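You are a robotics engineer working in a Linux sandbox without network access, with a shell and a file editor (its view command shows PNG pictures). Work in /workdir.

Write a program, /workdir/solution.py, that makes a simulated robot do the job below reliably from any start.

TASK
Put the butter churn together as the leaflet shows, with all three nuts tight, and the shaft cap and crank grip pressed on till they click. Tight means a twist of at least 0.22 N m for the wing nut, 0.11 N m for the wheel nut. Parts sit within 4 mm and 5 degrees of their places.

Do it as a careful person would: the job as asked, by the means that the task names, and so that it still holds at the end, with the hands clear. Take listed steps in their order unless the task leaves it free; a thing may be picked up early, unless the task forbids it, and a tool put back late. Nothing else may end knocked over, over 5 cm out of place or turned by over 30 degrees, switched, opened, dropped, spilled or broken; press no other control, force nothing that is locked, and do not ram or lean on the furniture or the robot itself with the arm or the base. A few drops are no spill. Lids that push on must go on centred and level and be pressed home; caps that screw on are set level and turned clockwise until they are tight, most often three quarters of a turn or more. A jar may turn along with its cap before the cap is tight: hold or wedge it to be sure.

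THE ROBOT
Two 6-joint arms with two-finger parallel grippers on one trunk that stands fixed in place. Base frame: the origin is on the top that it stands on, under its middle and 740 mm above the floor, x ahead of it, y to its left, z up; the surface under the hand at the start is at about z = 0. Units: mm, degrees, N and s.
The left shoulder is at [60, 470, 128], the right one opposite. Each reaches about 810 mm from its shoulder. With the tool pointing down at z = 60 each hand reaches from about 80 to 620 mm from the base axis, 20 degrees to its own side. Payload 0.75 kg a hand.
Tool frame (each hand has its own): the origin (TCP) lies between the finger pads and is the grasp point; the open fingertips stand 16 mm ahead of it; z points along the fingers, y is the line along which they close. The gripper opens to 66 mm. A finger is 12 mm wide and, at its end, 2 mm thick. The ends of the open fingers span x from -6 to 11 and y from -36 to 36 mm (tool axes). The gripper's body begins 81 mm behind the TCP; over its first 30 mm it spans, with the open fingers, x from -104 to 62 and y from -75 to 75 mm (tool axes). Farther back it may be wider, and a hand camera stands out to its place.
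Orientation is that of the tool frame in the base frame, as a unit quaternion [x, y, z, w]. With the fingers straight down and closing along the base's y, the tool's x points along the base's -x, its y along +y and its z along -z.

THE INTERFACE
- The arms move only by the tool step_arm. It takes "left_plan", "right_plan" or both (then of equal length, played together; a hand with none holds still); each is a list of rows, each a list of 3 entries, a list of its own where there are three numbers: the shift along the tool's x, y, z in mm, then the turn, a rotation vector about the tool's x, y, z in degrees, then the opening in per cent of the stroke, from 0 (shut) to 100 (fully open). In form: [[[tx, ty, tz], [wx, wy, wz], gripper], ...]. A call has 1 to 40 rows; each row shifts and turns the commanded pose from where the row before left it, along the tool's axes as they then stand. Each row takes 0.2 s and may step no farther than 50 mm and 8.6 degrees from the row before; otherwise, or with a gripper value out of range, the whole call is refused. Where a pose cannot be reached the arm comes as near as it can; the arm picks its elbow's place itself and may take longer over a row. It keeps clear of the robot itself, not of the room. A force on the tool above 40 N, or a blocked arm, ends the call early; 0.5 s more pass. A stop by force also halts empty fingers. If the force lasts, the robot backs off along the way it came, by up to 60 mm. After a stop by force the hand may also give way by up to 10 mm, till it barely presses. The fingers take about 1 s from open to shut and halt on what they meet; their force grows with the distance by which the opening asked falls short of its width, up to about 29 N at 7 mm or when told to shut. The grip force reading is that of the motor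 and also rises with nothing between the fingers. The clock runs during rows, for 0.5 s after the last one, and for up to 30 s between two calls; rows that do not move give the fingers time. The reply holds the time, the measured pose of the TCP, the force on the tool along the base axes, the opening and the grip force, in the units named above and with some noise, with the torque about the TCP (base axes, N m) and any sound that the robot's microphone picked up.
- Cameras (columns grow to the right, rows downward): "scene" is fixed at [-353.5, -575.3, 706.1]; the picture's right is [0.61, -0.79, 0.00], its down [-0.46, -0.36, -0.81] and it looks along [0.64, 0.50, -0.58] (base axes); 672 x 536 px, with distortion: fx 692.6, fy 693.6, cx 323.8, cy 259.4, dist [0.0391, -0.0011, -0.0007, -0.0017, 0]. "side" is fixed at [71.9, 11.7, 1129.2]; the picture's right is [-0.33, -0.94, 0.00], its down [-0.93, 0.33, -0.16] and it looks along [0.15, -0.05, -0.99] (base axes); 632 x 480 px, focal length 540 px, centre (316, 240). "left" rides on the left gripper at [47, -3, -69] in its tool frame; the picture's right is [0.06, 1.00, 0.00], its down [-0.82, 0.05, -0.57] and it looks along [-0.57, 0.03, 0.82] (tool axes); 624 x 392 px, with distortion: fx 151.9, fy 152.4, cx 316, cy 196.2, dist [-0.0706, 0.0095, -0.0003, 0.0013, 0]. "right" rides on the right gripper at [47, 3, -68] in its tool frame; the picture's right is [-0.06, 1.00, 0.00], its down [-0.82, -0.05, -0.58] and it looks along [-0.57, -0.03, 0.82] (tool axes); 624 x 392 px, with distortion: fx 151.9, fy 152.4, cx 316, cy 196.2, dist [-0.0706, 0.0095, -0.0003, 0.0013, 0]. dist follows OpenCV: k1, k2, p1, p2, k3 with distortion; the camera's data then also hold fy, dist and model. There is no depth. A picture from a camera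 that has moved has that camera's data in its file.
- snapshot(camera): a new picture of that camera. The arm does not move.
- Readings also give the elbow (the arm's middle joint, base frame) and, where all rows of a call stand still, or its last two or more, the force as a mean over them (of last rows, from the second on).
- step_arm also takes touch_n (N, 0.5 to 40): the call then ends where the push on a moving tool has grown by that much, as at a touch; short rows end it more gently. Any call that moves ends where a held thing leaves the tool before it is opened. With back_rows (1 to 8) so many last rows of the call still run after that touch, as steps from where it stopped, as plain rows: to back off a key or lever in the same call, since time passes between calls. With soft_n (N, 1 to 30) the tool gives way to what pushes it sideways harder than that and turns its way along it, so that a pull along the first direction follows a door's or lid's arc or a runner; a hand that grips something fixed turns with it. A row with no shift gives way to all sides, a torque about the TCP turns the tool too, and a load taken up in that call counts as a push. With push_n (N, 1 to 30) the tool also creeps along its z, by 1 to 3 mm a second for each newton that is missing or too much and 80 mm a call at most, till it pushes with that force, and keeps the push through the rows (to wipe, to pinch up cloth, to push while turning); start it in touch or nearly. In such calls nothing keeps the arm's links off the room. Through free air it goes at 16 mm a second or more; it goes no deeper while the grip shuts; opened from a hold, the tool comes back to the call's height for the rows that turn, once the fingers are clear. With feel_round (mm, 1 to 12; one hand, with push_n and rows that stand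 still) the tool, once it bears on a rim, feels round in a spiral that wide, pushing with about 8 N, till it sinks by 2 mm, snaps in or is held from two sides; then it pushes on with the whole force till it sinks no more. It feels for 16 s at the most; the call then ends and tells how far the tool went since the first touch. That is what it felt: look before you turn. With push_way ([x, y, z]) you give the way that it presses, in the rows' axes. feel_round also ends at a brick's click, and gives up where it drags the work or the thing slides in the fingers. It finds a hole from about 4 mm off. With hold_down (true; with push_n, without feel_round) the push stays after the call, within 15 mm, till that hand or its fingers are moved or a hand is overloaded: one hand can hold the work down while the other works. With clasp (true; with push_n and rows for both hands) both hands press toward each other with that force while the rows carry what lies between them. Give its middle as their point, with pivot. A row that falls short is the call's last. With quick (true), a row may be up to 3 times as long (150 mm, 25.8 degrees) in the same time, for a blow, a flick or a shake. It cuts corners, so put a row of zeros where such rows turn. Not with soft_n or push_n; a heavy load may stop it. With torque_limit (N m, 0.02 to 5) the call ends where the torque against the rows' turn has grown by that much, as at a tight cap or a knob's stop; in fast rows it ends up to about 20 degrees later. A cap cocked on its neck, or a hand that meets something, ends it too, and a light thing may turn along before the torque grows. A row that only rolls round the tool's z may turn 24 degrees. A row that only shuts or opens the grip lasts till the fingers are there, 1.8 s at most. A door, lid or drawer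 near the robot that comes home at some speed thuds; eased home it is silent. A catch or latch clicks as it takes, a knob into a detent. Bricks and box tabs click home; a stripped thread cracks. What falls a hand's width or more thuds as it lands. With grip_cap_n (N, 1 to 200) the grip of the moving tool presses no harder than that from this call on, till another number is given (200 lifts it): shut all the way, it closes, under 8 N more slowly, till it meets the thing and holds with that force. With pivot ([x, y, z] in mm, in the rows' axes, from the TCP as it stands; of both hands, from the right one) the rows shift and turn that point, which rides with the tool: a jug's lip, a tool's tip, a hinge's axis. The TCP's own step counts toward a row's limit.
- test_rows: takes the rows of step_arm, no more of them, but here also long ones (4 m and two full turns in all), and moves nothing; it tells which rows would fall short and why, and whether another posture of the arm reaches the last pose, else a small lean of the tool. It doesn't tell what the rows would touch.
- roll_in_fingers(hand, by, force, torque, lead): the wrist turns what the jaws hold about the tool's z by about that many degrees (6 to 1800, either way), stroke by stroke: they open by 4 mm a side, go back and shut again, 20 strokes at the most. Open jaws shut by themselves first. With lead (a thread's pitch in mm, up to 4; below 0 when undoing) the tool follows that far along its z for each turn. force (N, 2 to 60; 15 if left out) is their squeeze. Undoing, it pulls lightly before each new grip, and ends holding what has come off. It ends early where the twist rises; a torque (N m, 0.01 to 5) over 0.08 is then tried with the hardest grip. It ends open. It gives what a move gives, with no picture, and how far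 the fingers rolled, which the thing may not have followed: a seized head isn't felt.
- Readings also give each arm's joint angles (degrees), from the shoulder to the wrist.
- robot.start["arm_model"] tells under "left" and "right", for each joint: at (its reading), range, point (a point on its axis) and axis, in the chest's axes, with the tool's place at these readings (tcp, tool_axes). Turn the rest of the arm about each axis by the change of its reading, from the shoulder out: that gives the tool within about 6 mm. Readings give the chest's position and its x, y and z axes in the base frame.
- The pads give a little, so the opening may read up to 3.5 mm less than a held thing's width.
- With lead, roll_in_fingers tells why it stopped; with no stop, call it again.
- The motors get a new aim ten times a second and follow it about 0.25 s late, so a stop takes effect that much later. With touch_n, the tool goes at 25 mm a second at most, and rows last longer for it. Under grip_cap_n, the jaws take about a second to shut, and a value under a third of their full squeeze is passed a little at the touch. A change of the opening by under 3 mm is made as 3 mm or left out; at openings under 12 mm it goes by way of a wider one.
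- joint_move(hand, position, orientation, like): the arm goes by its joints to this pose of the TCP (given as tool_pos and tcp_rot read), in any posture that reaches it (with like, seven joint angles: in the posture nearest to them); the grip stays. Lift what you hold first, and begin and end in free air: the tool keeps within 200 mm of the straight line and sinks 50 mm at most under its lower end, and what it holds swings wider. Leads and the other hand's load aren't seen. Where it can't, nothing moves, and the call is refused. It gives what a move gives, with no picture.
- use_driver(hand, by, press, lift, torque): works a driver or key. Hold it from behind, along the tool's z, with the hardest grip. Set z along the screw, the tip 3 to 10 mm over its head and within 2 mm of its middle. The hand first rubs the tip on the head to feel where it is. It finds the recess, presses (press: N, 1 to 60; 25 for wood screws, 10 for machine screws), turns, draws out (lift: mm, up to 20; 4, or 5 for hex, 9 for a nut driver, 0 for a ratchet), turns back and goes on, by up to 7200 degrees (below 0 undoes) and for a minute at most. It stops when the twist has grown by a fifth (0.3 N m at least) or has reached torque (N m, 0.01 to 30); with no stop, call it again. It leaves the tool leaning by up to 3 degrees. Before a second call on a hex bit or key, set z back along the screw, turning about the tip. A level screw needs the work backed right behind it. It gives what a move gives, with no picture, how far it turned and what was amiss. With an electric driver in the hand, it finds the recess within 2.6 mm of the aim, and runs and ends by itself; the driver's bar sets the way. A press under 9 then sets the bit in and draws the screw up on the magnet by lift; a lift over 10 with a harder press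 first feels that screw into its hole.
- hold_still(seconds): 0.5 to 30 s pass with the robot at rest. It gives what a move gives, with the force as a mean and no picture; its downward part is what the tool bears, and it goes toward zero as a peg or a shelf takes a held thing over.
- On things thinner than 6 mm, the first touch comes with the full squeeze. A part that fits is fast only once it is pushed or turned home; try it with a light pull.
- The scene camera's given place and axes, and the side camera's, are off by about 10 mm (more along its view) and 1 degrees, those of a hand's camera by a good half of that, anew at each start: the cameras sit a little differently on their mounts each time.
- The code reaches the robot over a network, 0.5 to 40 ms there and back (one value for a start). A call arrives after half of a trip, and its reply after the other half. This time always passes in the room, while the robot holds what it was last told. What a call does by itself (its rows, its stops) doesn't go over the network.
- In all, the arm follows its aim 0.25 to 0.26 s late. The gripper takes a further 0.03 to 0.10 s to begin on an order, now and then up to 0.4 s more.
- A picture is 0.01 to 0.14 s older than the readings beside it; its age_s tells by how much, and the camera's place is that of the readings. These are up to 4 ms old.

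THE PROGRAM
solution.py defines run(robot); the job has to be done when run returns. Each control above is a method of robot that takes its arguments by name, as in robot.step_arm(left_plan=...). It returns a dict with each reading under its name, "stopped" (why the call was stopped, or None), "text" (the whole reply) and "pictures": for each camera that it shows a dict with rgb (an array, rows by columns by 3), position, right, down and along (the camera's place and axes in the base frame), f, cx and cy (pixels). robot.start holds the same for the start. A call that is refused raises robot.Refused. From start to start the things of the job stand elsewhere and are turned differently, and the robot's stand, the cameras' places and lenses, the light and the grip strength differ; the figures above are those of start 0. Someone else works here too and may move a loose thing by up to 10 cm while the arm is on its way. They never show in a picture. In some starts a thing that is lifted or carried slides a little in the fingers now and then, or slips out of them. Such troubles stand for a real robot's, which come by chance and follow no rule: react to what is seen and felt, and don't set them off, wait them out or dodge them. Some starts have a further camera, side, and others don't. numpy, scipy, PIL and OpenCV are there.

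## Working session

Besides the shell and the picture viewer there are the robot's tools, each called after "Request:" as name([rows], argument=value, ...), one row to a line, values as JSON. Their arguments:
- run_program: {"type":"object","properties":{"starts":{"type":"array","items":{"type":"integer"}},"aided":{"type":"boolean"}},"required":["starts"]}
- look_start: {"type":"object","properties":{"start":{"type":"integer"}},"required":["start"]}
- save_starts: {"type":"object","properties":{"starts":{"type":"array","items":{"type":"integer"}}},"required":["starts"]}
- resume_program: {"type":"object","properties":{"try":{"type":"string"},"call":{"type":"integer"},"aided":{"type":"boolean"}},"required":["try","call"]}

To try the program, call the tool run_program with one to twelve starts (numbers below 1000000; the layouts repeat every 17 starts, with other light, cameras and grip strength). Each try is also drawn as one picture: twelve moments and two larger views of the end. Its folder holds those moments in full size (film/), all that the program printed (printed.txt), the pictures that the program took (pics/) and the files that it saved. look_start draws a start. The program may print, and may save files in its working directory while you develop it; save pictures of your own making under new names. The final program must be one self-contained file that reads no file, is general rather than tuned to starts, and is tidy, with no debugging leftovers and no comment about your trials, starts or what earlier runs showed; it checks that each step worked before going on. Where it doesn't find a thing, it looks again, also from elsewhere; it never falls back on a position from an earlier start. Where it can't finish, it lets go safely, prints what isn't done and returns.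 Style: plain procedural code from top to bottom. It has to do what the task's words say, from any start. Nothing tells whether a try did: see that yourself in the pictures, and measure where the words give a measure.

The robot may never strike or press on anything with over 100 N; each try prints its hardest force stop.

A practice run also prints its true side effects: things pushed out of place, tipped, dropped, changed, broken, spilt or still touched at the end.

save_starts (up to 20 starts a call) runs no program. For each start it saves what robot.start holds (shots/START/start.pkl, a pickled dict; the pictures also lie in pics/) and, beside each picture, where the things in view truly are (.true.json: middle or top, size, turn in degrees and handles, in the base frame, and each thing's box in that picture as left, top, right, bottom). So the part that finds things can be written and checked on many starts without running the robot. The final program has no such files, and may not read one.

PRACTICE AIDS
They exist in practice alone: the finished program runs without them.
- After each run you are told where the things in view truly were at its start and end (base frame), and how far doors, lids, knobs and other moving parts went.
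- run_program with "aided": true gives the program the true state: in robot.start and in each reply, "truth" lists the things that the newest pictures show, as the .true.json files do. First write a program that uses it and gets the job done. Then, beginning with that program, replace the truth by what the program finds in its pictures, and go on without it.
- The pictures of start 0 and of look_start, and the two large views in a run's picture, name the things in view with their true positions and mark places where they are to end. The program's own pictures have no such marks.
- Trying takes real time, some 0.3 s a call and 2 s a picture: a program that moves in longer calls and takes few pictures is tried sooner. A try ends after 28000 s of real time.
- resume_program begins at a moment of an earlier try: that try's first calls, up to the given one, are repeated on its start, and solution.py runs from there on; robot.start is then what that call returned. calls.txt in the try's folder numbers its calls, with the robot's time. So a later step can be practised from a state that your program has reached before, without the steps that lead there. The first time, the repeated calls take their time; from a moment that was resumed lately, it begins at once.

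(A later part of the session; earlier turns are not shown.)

```bash
cd /workdir; cat src/g_handle.py src/h_seat.py
```

```text
# ---------------------------------------------------------------- taking parts and setting them down

# How each upright part is taken: radius and height of the point between the pads, the lowest level for the
# fingertips, the width there, and the bearings of the closing line.
ALL_ROUND = range(0, 180, 15)
GRIPS = {
    "jar": (50.5, 97, 82, 3, range(0, 360, 15)),
    "shaft": (0, 124, 110, 7, ALL_ROUND),
    "paddle": (0, 23, 15, 30.5, (45, 135)),
    "seal": (49.2, 12, 3, 11.6, range(0, 360, 15)),
    "lid": (0, 21, 16, 24, ALL_ROUND),
    "wing nut": (0, 9, 5, 15.6, [90]),
    "cork": (0, 19, 13, 26, ALL_ROUND),
    "pinion": (0, 6, 2.5, 26.5, range(18, 180, 36)),
    "cap": (0, 8, 3, 16, ALL_ROUND),
    "spacer": (0, 7, 2.5, 19, ALL_ROUND),
    "wheel": (0, 15, 11.5, 22, ALL_ROUND),
    "wheel nut": (0, 16, 9, 22.6, np.arange(22.5, 180, 45)),
    "grip": (0, 39, 28, 20.6, ALL_ROUND),
}
# For a part on its side or on its head: the height along its axis at which it is taken, and the width there.
LYING_GRIPS = {"wing nut": (15.5, 36), "grip": (38, 20.6), "cork": (17, 25.8), "cap": (8.5, 16), "spacer": (8, 18.8),
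               "pinion": (7.5, 26.5), "wheel nut": (15, 23)}
# How a part lies on its side: its axes and the height of its origin.
LYING = {"wing nut": (rot_x(90), 7.8), "grip": (rot_y(86), 7.5), "cork": (rot_y(90), 12.9), "cap": (rot_y(90), 8),
         "spacer": (rot_y(90), 9.4), "pinion": (rot_y(90), 12.8), "wheel nut": (rot_y(90), 11.5)}
# How far the hand can lean over when it stands a part up, and from what tilt the part then rights itself.
LEANS = {"wing nut": (46, 25), "grip": (58, 3)}
PITCHES, LYING_PITCHES, ROLLS = (0, 15, -15, 30, -30), (0, 20, -20, 30, -30, 39, -39), (0, 7, -7)


# The least support by which a part counts as seen; glass, teeth and thin steel show their edges less clearly.
FAINT = {"jar": 0.18, "shaft": 0.2, "wheel": 0.18, "pinion": 0.24, "wing nut": 0.28, "wheel nut": 0.28}


def is_seen(part, support):
    return support > FAINT.get(part.name, 0.3)


def named(name, slot=0):
    return [part for part in world.parts if part.name == name][slot]


def upright(part):
    return part.axes[2, 2] > 0.9


def on_head(axes):
    return axes[2, 2] < -0.9


def overturned(axes):
    """Whether a part is on its head or, as a wing nut can be, propped on its wings."""
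    return axes[2, 2] < -0.3


def middle(part):
    return part.p + part.axes[:, 2] * (part.shape.height - 10) / 2


def grasps(part, pitches, rolls=(0,)):
    """The ways to take a part: pose of the tool, the point between the pads and the part's width there."""
    if upright(part):
        radius, height, floor, width, bearings = GRIPS[part.name]
        own = bearing(part.axes[:, 0])
        spots = [(part.p + part.axes @ polar(radius, b, height), own + b) for b in bearings]
        floor += part.p[2]
    else:
        (height, width), floor = LYING_GRIPS[part.name], 0.0
        bearings = range(0, 180, 20) if on_head(part.axes) else [bearing(part.axes[:, 2]) + 90]
        spots = [(part.p + height * part.axes[:, 2], closing) for closing in bearings]
    top = part.p[2] + (part.shape.balls @ np.r_[part.axes[2], 1]).max()
    wings = part.axes[:, 0] * (part.name == "wing nut")
    opening = width + (9 if width > 31 else 16)
    for spot, closing in spots:
        for yaw in (closing + 90, closing - 90):
            slope = np.clip(0.6 * np.arcsin(wings[2]) / DEG, -20, 20) * np.sign(wings @ polar(1, yaw + 90))
            for pitch in pitches:
                point = spot + polar(19 * abs(wings[2]) * np.tan(pitch * DEG), yaw)  # over the lower wing's tip
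                for roll in rolls if abs(wings[2]) < 0.15 else (0,):
                    axes = rot_z(yaw) @ rot_x(slope + roll) @ facing(0, pitch)
                    tip = floor + 5 * abs(axes[2, 0]) + (opening / 2 + 2) * abs(axes[2, 1])
                    beyond = max((point[2] - tip) / -axes[2, 2], -3 if wings.any() else 2.5)
                    beyond = beyond if upright(part) else min(beyond, 1.4 * height - 7)
                    p = point + axes @ [-PAD, 0, beyond - 16]
                    yield Record(p=p, axes=axes, point=point, width=width, opening=opening, pitch=pitch, roll=roll,
                                 rise=max(top - tip, 0) + 16, in_hand=(part.p - p) @ axes, in_hand_axes=axes.T @ part.axes)


def strain_of_pose(arm, p, axes, rise, opening, balls, margin):
    """How awkward it is to come down to a pose from above; None if it cannot be done."""
    if not (within_reach(arm, p, axes, 598) and within_reach(arm, p + rise * UP, axes, 598)):
        return None
    q = joints_for(arm, p, axes)
    gap = clearance(arm, q, balls, opening)
    if gap > margin:
        gap = min(gap, clearance(arm, joints_for(arm, p + rise * UP, axes), balls, opening))
    if gap < margin:
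        return None
    stretch = norm(p - WRIST * axes[:, 2] - arm.shoulder)
    return 0.05 * abs(q[5]) + 0.1 * abs(q[3]) + 0.5 * max(stretch - 575, 0) + 1.5 * max(14 - gap, 0)


def pegs(part):
    """The balls of a part's axle or pin, which the hand must keep off."""
    balls = part.shape.balls
    return balls[(part.name in ("lid", "wheel")) & (balls[:, 2] > 15) & (norm(balls[:, :2]) > 20)]


def ranked_grasps(arm, part, pitches, rolls=(0,)):
    balls, ranked = np.vstack([things(but=part), moved(pegs(part), part.p, part.axes)]), []
    for grasp in grasps(part, pitches, rolls):
        cost = strain_of_pose(arm, grasp.p, grasp.axes, grasp.rise + 10, grasp.opening, balls, 3 if part.p[2] < 9 else 0)
        if cost is not None:
            grasp.cost = cost + 0.6 * abs(grasp.pitch) + 2 * abs(grasp.roll) + world.dice.uniform(0, 4 * world.setbacks)
            ranked.append(grasp)
    return sorted(ranked, key=lambda grasp: grasp.cost)


def holding_pose(hold, p, axes):
    """The tool's pose that puts a held part at this pose."""
    tool = axes @ hold.in_hand_axes.T
    return p - tool @ hold.in_hand, tool


def neighbours(part, within=130):
    return [other for other in world.parts if other is not getattr(part, "stands_for", part) and other.found
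            and norm((other.p - part.p)[:2]) < within]


def refit(part, views, spread=3.0):
    """Fits a resting part to some views; gives the support. A lying wing nut may have rolled onto a wing."""
    yaw = 2 * spread if part.shape.period or not upright(part) else 0
    roll = 8 * (part.name == "wing nut" and not upright(part))
    part.p, part.axes, support = fit(views, part.shape, part.p, part.axes, [spread, spread, 0, roll, 0, yaw], neighbours(part),
                                     middle(part), rot_z(bearing(part.axes[:, 2])))
    return support


def carry_along(arm):
    """Updates the held part's pose from the tool's."""
    part = arm.held
    part.p, part.axes = arm.p + arm.axes @ part.in_hand, arm.axes @ part.in_hand_axes


def come_down_on(arm, part, grasp):
    """Brings the open fingers round a part, by sight."""
    p, axes = holding_pose(grasp, part.p, part.axes)
    travel(arm, p + (grasp.rise + 10) * UP, axes)
    views = [look(arm)]
    support = refit(part, views)
    note('hover', part.name, arm.name, grasp.pitch, '%.2f' % support)
    if not is_seen(part, support):
        raise Trouble("the %s is not where it was" % part.name)
    p, axes = holding_pose(grasp, part.p, part.axes)
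    settle(arm, p + grasp.rise * UP, axes, 0.9, back=10, tries=3)
    sink(arm, p[2] - 0.8 * (not upright(part)), 10)
    ease_off(arm, 2)
    support = refit(part, views + [look(arm)], 1.5)
    p, axes = holding_pose(grasp, part.p, part.axes)
    note('at grasp', (arm.p - p) @ axes, '%.2f' % support)
    if not is_seen(part, support) or arm.p[2] > p[2] + 4:
        relax(arm)
        move_to(arm, arm.p + (grasp.rise + 10) * UP)
        raise Trouble("the fingers do not get round the %s" % part.name)
    if abs((p - arm.p) @ axes[:, 0]) > 2:
        edge_up(arm, at_height(p, arm.p[2]), axes)


def take(arm, part, grasp):
    """Takes a part with the grasp, as it lies now, and lifts it a little."""
    make_way(arm)
    set_fingers(arm, grasp.opening)
    come_down_on(arm, part, grasp)
    set_fingers(arm, 0)
    note('shut', arm.opening, grasp.width)
    held = grasp.width - 6 < arm.opening < grasp.width + 4
    if held:
        arm.held, part.grasp, part.width = part, grasp, grasp.width
        part.in_hand, part.in_hand_axes = (part.p - arm.p) @ arm.axes, arm.axes.T @ part.axes
        part.pinch = (grasp.point - grasp.p) @ grasp.axes
        part.in_hand[1] = grasp.in_hand[1]
        view = look(arm)
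        *rest, part.support = fitted = fit_in_hand(view, part, [0.7, 1, 0.3, 0.7, 0.3, 3])
        keep_hold(arm, view, fitted)
        move_to(arm, arm.p + 30 * UP, step=8)
        view = look(arm)
        if measure_hold(arm, view):
            behind = fit([view], part.shape, *rest, [1, 1, 0, 0, 0, 0])
            held = evidence(view, part.shape, *behind) < 1.05 * part.evidence
            note('stayed?', evidence(view, part.shape, *behind), part.evidence)
        if not held:
            arm.held, (part.p, part.axes) = None, rest
    if not held:
        set_fingers(arm, grasp.opening)
        move_to(arm, arm.p + (grasp.rise + 10) * UP)
        part.dropped = True
        raise Trouble("the fingers have not got hold of the %s" % part.name)
    part.in_holder = False


def fit_in_hand(view, part, spread):
    """Fits a held part to a view, with the spread given along the tool's axes."""
    turns = part.shape.period > 0 or part.name in ("jar", "seal") or not upright(part)
    return fit([view], part.shape, view.p + view.axes @ part.in_hand, view.axes @ part.in_hand_axes,
               np.r_[spread[:5], spread[5] * turns], (), view.p + view.axes @ part.pinch, view.axes)


def keep_hold(arm, view, fitted):
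    """Takes a fit as the way the held part sits in the fingers, and remembers where the view shows its edges."""
    part = arm.held
    note('hold', part.name, (fitted[0] - view.p) @ view.axes - part.in_hand, rot_vector(view.axes.T @ fitted[1] @ part.in_hand_axes.T), fitted[2])
    part.p, part.axes, _ = fitted
    part.in_hand, part.in_hand_axes = (part.p - view.p) @ view.axes, view.axes.T @ part.axes
    part.edges, part.evidence = clear_edges(view, part), evidence(view, part.shape, *fitted)
    carry_along(arm)


def measure_hold(arm, view):
    """Finds anew how the held part sits in the fingers if its edges have moved in the picture; tells whether they have.

    The worse it fits compared with when it was taken, the wider it is looked for."""
    part = arm.held
    carry_along(arm)
    share = share_in_place(view, *part.edges)
    note('in place', part.name, '%.2f' % share, len(part.edges[0]), seen(part.name))
    if share > 0.5:
        return False
    best, slide = fit_in_hand(view, part, [1.5, 1.5, 1, 1, 1 if part.name == "shaft" else 2, 3]), 2 + 0.05 * part.shape.height
    for below, turns in ((0.85, (3, 22, 6)), (0.65, (15, 10, 6)), (0.5, (3, 100, 6))):
        if best[2] < below * part.support:
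            wide = fit_in_hand(view, part, [3, 1.5, slide, *turns])
            note('  near, far', evidence(view, part.shape, *best), evidence(view, part.shape, *wide), best[2], wide[2], part.support)
            if wide[2] > 1.15 * best[2] and evidence(view, part.shape, *wide) > 1.15 * evidence(view, part.shape, *best) + 3:
                best = wide
    keep_hold(arm, view, best)
    return True


def has_slid(part):
    """Tells whether a held part has tilted in the fingers; its grasp is then taken to be as it is now."""
    slid = part.in_hand_axes[:, 2] @ part.grasp.in_hand_axes[:, 2] < np.cos(5 * DEG)
    if slid:
        part.grasp = Record(**{**vars(part.grasp), "in_hand": part.in_hand, "in_hand_axes": part.in_hand_axes})
    return slid


def relax(arm):
    """Takes the strain out of the arm where it stands."""
    drive(arm, [arm.q - sag(arm.q)], 4)


def let_go(arm):
    part = arm.held
    carry_along(arm)
    relax(arm)
    set_fingers(arm, part.grasp.opening)
    arm.held = None
    move_to(arm, arm.p + (part.grasp.rise + 10) * UP, step=10)


def footprint(part):
    return moved(part.shape.balls, part.p, part.axes) * [1, 1, 0, 1]


def free_spots(part, keep_off):
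    """Spots of the table with room for a part, the roomy and near ones first."""
    spots = MAP[::8, ::8].reshape(-1, 3).astype(float)
    reach = np.min([norm((spots - arm.shoulder)[:, :2]) for arm in world.arms], 0)
    spots = np.array([spot for spot in spots[(reach > 240) & (reach < 545)] if cv2.pointPolygonTest(world.table, spot[:2], False) > 0])
    balls = np.vstack([footprint(other) for other in world.parts if other.found and other is not part] + list(keep_off)
                      + [TRUNK[TRUNK[:, 2] < 120] + [0, 0, 0, 25], world.leaflet_balls + [0, 0, 0, 25]])
    spare = np.array([(norm(balls[:, :2] - spot[:2]) - balls[:, 3]).min() for spot in spots])
    spare -= part.shape.radius if upright(part) else part.shape.height - 10
    order = np.argsort(0.15 * norm(spots - part.p) - np.minimum(spare, 55))
    return spots[order][spare[order] > 14]


def tilt_left(part, grasp):
    """How far from upright a part still is when the hand leans over as far as it can; 90 if it would not stand then.

    For an overturned part: how far from lying on its side."""
    most, steady = LEANS.get(part.name, (46, 15))
    tilt = np.arccos(np.clip(-grasp.in_hand_axes[2, 2], -1, 1)) / DEG - 90 * overturned(grasp.axes @ grasp.in_hand_axes)
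    return max(tilt - most, 0) if tilt - most < steady else 90


def set_down_poses(part, grasp, spot):
    """Poses of a held part on the table at a spot: upright or on its side if it can be, or else as it lay."""
    tilt, way, axes = tilt_left(part, grasp), np.cross(UP, grasp.in_hand_axes[2]), grasp.axes @ grasp.in_hand_axes
    way, z = way / max(norm(way), 1e-9), (grasp.p + grasp.axes @ grasp.in_hand)[2]
    if tilt < 90 and overturned(axes):
        z, axes = LYING[part.name][1] + 20 * np.sin(tilt * DEG), rot(way * (90 + tilt))
    elif tilt < 90:
        z, axes = 7.6 * np.sin(tilt * DEG), rot(way * tilt)
    return [(spot + z * UP, rot_z(yaw) @ axes) for yaw in range(0, 360, 20)]


def handy_poses(arm, part, grasp, spot, balls):
    """The four handiest poses in which an arm can set a part down at a spot."""
    poses = [(strain_of_pose(arm, *holding_pose(grasp, p, axes), grasp.rise + 14, grasp.opening, balls, 4), n, p, axes)
             for n, (p, axes) in enumerate(set_down_poses(part, grasp, spot))]
    return [pose[2:] for pose in sorted(pose for pose in poses if pose[0] is not None)[:4]]


def at_rest(part, p, axes):
    """The part as it will rest once it is let go at this pose."""
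    if axes[2, 2] > 0.9:
        p, axes = at_height(p, 0), rot_z(bearing(axes[:, 0]))
    elif not on_head(axes) and part.name != "wing nut":
        lying, z = LYING[part.name]
        p, axes = at_height(p, z), rot_z(bearing(axes[:, 2]) - bearing(lying[:, 2])) @ lying
    return Record(**{**vars(part), "p": p, "axes": axes, "stands_for": part})


def plan_shifting(part, spots, suits):
    """An arm and a grasp with which a part can be brought to one of the spots so that it suits there, and its pose."""
    choices = [(tilt_left(part, grasp) // 8, grasp.cost, arm.name, n, arm, grasp) for arm in world.arms
               for n, grasp in enumerate(ranked_grasps(arm, part, PITCHES if upright(part) else LYING_PITCHES, ROLLS))]
    balls, tried = things(but=part), {}
    for *_, arm, grasp in sorted(choices):
        kind = arm.name, grasp.pitch, grasp.roll, round(grasp.in_hand_axes[0, 2])
        tried[kind] = tried.get(kind, 0) + 1
        if tried[kind] > 2:
            continue
        for spot in [spot for spot in spots if norm((spot - arm.shoulder)[:2]) < 585 + 3 * abs(grasp.pitch)][:25]:
            for p, axes in handy_poses(arm, part, grasp, spot, balls):
                if suits(at_rest(part, p, axes)):
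                    return arm, grasp, p, axes
    return None


def set_down(arm, p, axes):
    """Sets the held part down on the table at a pose, and looks where it has come to rest."""
    part = arm.held
    tool = holding_pose(part.grasp, p, axes)[1]
    travel(arm, p - tool @ part.in_hand + 30 * UP, tool)
    measure_hold(arm, look(arm))
    if has_slid(part):
        raise Trouble("the %s has slid in the fingers" % part.name)
    tool_p = p - tool @ part.in_hand
    settle(arm, tool_p + 14 * UP, tool, 2, back=10, tries=1)
    sink(arm, tool_p[2] - 1.5, 8)
    note('set down', arm.p - tool_p, arm.force)
    let_go(arm)
    rest = at_rest(part, p, axes)
    part.p, part.axes = at_height(part.p, rest.p[2]), rest.axes
    support = refit(part, [look(arm)], 4)
    part.dropped |= not (is_seen(part, support) and upright(part))
    note('rests', part.p, '%.2f' % support, seen(part.name))


def shift_part(part, arm, grasp, p, axes):
    """Takes a part and sets it down elsewhere on the table."""
    note('shift', part.name, arm.name, grasp.pitch, grasp.roll, part.p, '->', p, axes[:, 2])
    take(arm, part, grasp)
    set_down(arm, p, axes)


def put_back(arm):
    """Sets the held part down on a free spot near by."""
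    part, base = arm.held, named("base")
    carry_along(arm)
    if norm((part.p - base.p)[:2]) < 90:
        follow(arm, raised(arm, arm.q, arm.p[2] + max(190 - part.p[2], 15)) or [arm.q], 8)
    measure_hold(arm, look(arm))
    has_slid(part)
    balls = things()
    for spot in free_spots(part, [np.array([np.r_[base.p, 110]])]):
        for p, axes in handy_poses(arm, part, part.grasp, spot, balls):
            if route(arm, arm.q, joints_for(arm, *holding_pose(part.grasp, p + 30 * UP, axes)), 7):
                note('put back', part.name, p)
                return set_down(arm, p, axes)
    raise Trouble("there is no room to set the %s down" % part.name)


def clear_away(part, keep_off):
    """Sets a part down out of the way, within the working arm's reach if it can be."""
    examine(part)
    spots = free_spots(part, keep_off)
    plan = (plan_shifting(part, [spot for spot in spots if norm((spot - world.worker.shoulder)[:2]) < 550], lambda rest: True)
            or plan_shifting(part, spots, lambda rest: True))
    if plan:
        shift_part(part, *plan)
    return bool(plan)


def can_be_taken(part):
    """Whether a hand can take a part so that it can then stand upright."""
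    pitches = (0, 15, -15) if upright(part) else LYING_PITCHES
    return any(tilt_left(part, grasp) < 90 for arm in world.arms for grasp in ranked_grasps(arm, part, pitches, ROLLS))


def make_room(part):
    """Clears away a loose part that keeps the hands from this one; tells whether there was one."""
    loose = sorted((other for other in neighbours(part) if other.name in GRIPS and not other.fitted and not other.in_holder),
                   key=lambda other: norm(other.p - part.p))
    for group in [[other] for other in loose] + [loose]:
        everything, world.parts = world.parts, [other for other in world.parts if not any(other is one for one in group)]
        freed = can_be_taken(part)
        world.parts = everything
        if freed and any(clear_away(other, [np.array([np.r_[part.p, 90], np.r_[named("base").p, 140]])]) for other in group):
            return True
    return False



# ---------------------------------------------------------------- putting a part in its place

# Where each part belongs: the part that it sits on, its place in that one's axes (one for each of its kind), and how
# far above its place it first meets something.
PLACES = {
    "jar": ("base", [(0, 0, 10)], 5.5),
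    "shaft": ("jar", [(0, 0, 7)], 24.5),
    "paddle": ("shaft", [(0, 0, 30), (0, 0, 60)], None),
    "seal": ("jar", [(0, 0, 101)], 11),
    "lid": ("base", [(0, 0, 125)], 23),
    "wing nut": ("lid", [(STUD, 0, 14), (-STUD, 0, 14)], 12),
    "cork": ("lid", [(0, CORK_HOLE, 2.5)], 11.5),
    "pinion": ("shaft", [(0, 0, 134)], None),
    "cap": ("shaft", [(0, 0, 151)], None),
    "spacer": ("lid", [(0, AXLE, 14)], 41),
    "wheel": ("lid", [(0, AXLE, 26)], 29),
    "wheel nut": ("lid", [(0, AXLE, 47)], 12),
    "grip": ("wheel", [(CRANK, 0, 12)], 15),
}
SHAFT_LENGTH = 157.5
NUTS = ("wing nut", "wheel nut")
# The steps in degrees by which parts that fit only in certain turns are twisted where they stall.
TWISTS = {"lid": 0.8, "paddle": 3, "pinion": 3.5, "wheel": 2.3}
# How far beside the place that was seen each further try is aimed, in the part's axes.
NUDGES = 1.2 * np.array([[0, 0, 0], [0, 0, 0], [1, 0, 0], [-1, 0, 0], [0, 1, 0], [0, -1, 0]])


def lid_yaw():
    """The lid's turn on the studs that has its axle on the far side."""
    axes = named("base").axes
    return bearing(axes[:, 0]) + 180 * (axes[0, 1] < 0)


def seat_of(part):
    """Where a part belongs as the churn stands now: its place, the mouth where it starts on, and the turns that fit."""
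    host, places, entry = PLACES[part.name]
    host, shaft = named(host), named("shaft")
    p = host.p + host.axes @ places[part.slot]
    mouth = shaft.p + SHAFT_LENGTH * shaft.axes[:, 2] if entry is None or part.name == "lid" else p + entry * UP
    if part.name == "lid":
        yaws = [lid_yaw(), lid_yaw() + 180]
    elif part.name in ("paddle", "pinion"):
        yaws = bearing(shaft.axes[:, 0]) + np.arange(0, 360, 90)
    elif part.name == "wheel":
        pinion = named("pinion")
        line = bearing(p - pinion.p)
        tooth = wrap(bearing(pinion.axes[:, 0]) + 18 - line, 36)
        yaws = line - tooth * 10 / 32 + 11.25 * np.array([8, -8, 6, -6, 4, -4, 2, -2, 0])
    else:
        yaws = range(0, 360, 15)
    return Record(p=p, mouth=mouth, turns=[rot_z(yaw) for yaw in yaws])


def best_turn(arm, part, grasp, seat, balls):
    """The cost and the axes of the handiest turn in which a grasp can bring the part to its seat, or None."""
    lowest = at_height(seat.p, release_level(part, seat))
    rise = max(seat.mouth[2] + 15 - lowest[2], grasp.rise + 10, {"jar": 150, "shaft": 125, "seal": 80}.get(part.name, 0))
    costs = [strain_of_pose(arm, *holding_pose(grasp, lowest, axes), rise, grasp.opening, balls, 0.5) for axes in seat.turns]
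    extra = 100 if part.name == "lid" else 1.5 if part.name == "wheel" else 0
    return min(((cost + extra * n, n, axes) for n, (cost, axes) in enumerate(zip(costs, seat.turns)) if cost is not None), default=None)


def release_level(part, seat):
    """The paddles slide the last of their way down the shaft by themselves."""
    return max(seat.p[2], 94) if part.name == "paddle" else seat.p[2]


def plan_fitting(arm, part, seat):
    """A grasp that suits both ends of the part's way: its cost, the arm and the grasp; or None."""
    pitches = (0,) if part.name in NUTS else PITCHES + (40,) * (part.name == "shaft")
    balls, best = things(but=part), None
    for grasp in ranked_grasps(arm, part, pitches):
        if best and best[0] < grasp.cost + 2:
            break
        turn = best_turn(arm, part, grasp, seat, balls)
        if turn and (best is None or turn[0] + grasp.cost < best[0]):
            best = turn[0] + grasp.cost, arm, grasp
    return best


def fetch(part, seat):
    """Takes the part with the hand that can best put it on; first brings it within reach, or stands it up, if need be."""
    for _ in range(5):
        examine(part)
        if part.p[2] < 9 and not part.in_holder and not can_be_taken(part) and make_room(part):
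            continue
        plans = [plan for arm in world.arms for plan in [upright(part) and plan_fitting(arm, part, seat)] if plan]
        if plans:
            _, arm, grasp = min(plans, key=lambda plan: plan[0])
            take(arm, part, grasp)
            return arm
        spots = free_spots(part, [np.array([np.r_[named("base").p, 110]])])
        handy = [spot for spot in spots if norm((spot - world.worker.shoulder)[:2]) < 560]
        plan = (plan_shifting(part, handy, lambda rest: not upright(rest) or plan_fitting(world.worker, rest, seat))
                or plan_shifting(part, sorted(spots, key=lambda spot: norm(spot - world.worker.shoulder)),
                                 lambda rest: not upright(part) or norm(rest.p - part.p) > 30))
        if not plan:
            break
        shift_part(part, *plan)
    raise Trouble("the %s cannot be taken" % part.name)


def gauge(view, parts):
    """How far a view shows fitted parts from where they are taken to be."""
    tracks = [track for part in parts for track in edge_tracks([view], part.shape, part.p, part.axes,
                                                               neighbours(part), part.p, np.eye(3))]
    total, stiffness = np.zeros(3), np.array([0.5, 0.5, 8.0])
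    for reach in (3, 2, 2) if tracks else ():
        shifted = [(slopes, pixels + motion[:, :, :3] @ total, normals, motion) for slopes, pixels, normals, motion in tracks]
        misfit, weight, change = edge_misfits(shifted, reach)
        a, step = change[:, :3], np.zeros(3)
        for _ in range(3):
            w = weight / (1 + ((misfit - a @ step) / 0.6) ** 2) / 1.5 ** 2
            step = np.linalg.solve(a.T @ (a * w[:, None]) + np.diag(stiffness), a.T @ (w * misfit) - total * stiffness)
        total += step
    return at_height(total, 0)


def landmarks(part):
    """The fitted parts by which a part is lined up with its mouth."""
    names = {"jar": ["base"], "shaft": ["jar"], "paddle": ["shaft"], "seal": ["jar", "base"], "lid": ["base", "seal"],
             "wing nut": ["lid", "base"], "pinion": ["lid", "shaft"], "cap": ["lid", "pinion", "shaft"],
             "wheel nut": ["lid", "wheel"], "grip": ["lid", "wheel"]}.get(part.name, ["lid"])
    return [named(name) for name in names]


def lower_to(arm, z):
    """Lowers the held part till its foot is at height z; tells whether it got there."""
    carry_along(arm)
    there = sink(arm, arm.p[2] - arm.held.p[2] + z)
    carry_along(arm)
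    return there


def ease_down(arm, z, enough):
    """Lowers the held part toward height z, and twists it to and fro while it stalls above enough; tells whether it got past."""
    part = arm.held
    lower_to(arm, z)
    for side in (1, 1, 1, -1, -1, -1, -1, -1, -1, 1, 1, 1) if part.name in TWISTS else ():
        if part.p[2] < enough:
            break
        shift(arm, np.zeros(3), side * TWISTS[part.name] * UP, part.p)
        lower_to(arm, z)
        note('  twist', side, part.p[2] - enough, arm.force)
    return part.p[2] < enough


def feel_for_mouth(arm):
    """Lets the held part feel round for the mouth that it stands on."""
    take_readings(world.robot.step_arm(**{arm.name + "_plan": [[[0, 0, 0], [0, 0, 0], 0]] * 3}, push_n=5, feel_round=3,
                                       push_way=(-arm.axes[2]).tolist()))
    arm.aim, arm.rows, arm.level = arm.q.copy(), np.inf, arm.p[2]
    note('felt', world.reply["stopped"])
    check_hold(arm)
    carry_along(arm)


def start_on(arm, part, seat, axes, mouth, guides, back=16):
    """Lines the held part up over a mouth by sight of some fitted parts, and lowers it till it has entered.

    Gives up at once, and tells so, if the part has slid in the fingers."""
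    hover, depth = mouth + 5 * UP, 12 if part.name == "shaft" else 3
    entered = max(mouth[2] - depth, seat.p[2] + 1.5 + 1.5 * (part.name == "cap"))
    holes = np.array([(0, 0, 0)] + (PLACES["wing nut"][1] if part.name == "lid" and back < 16 else []))
    for attempt, nudge in enumerate(NUDGES):
        settle(arm, *holding_pose(part, hover + 0.25 * back * UP, axes), 1.5, back=back, tries=2)
        view = look(arm)
        measure_hold(arm, view)
        if has_slid(part):
            move_to(arm, arm.p + 15 * UP)
            return False
        if part.name == "jar" and refit(Record(**vars(named("base")), stands_for=named("base")), [view], 1) < 0.2:
            raise Trouble("the base is not where it was")
        off = gauge(view, guides)
        miss = settle(arm, *holding_pose(part, hover + off + axes @ nudge, axes), 0.5, part.in_hand + holes @ part.in_hand_axes.T, back)
        note('gauge', off, 'miss', miss.ravel(), seen(part.name))
        if not ease_down(arm, max(mouth[2] - depth - 3, seat.p[2] - 3), entered) and attempt % 2 and part.shape.radius < 25:
            feel_for_mouth(arm)
        note('entered', part.p - mouth, arm.force)
        if part.p[2] < entered:
            return True
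        relax(arm)
        move_to(arm, arm.p + 0.75 * back * UP)
    raise Trouble("the %s does not go on" % part.name)


def put_on(arm, part, seat):
    """Brings the held part down into its place, as far as it will go; the hand keeps hold of it."""
    for slides in range(3):
        turn = best_turn(arm, part, part.grasp, seat, things(but=part))
        if turn is None:
            raise Trouble("the %s cannot be brought to its place" % part.name)
        axes = turn[2]
        if part.name in NUTS:
            axes = rot_z(joints_for(arm, *holding_pose(part, seat.p, axes))[5] + 150) @ axes
        travel(arm, *holding_pose(part, seat.mouth + 20 * UP, axes))
        if start_on(arm, part, seat, axes, seat.mouth, landmarks(part)):
            break
        if part.shape.radius < 25 and part.name != "shaft" or slides == 2:
            raise Trouble("the %s has slid in the fingers" % part.name)
    if part.name == "lid":
        studs = seat.p + PLACES["lid"][2] * UP
        ease_down(arm, studs[2] + 7, studs[2] + 9)
        if not start_on(arm, part, seat, axes, studs, [named("base")], 8):
            raise Trouble("the lid has slid in the fingers")
    if part.name not in NUTS:
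        level = release_level(part, seat)
        ease_down(arm, level - 3, level + 2.5)
    ease_off(arm, 4)
    note('down', part.p - seat.p, arm.force)
```

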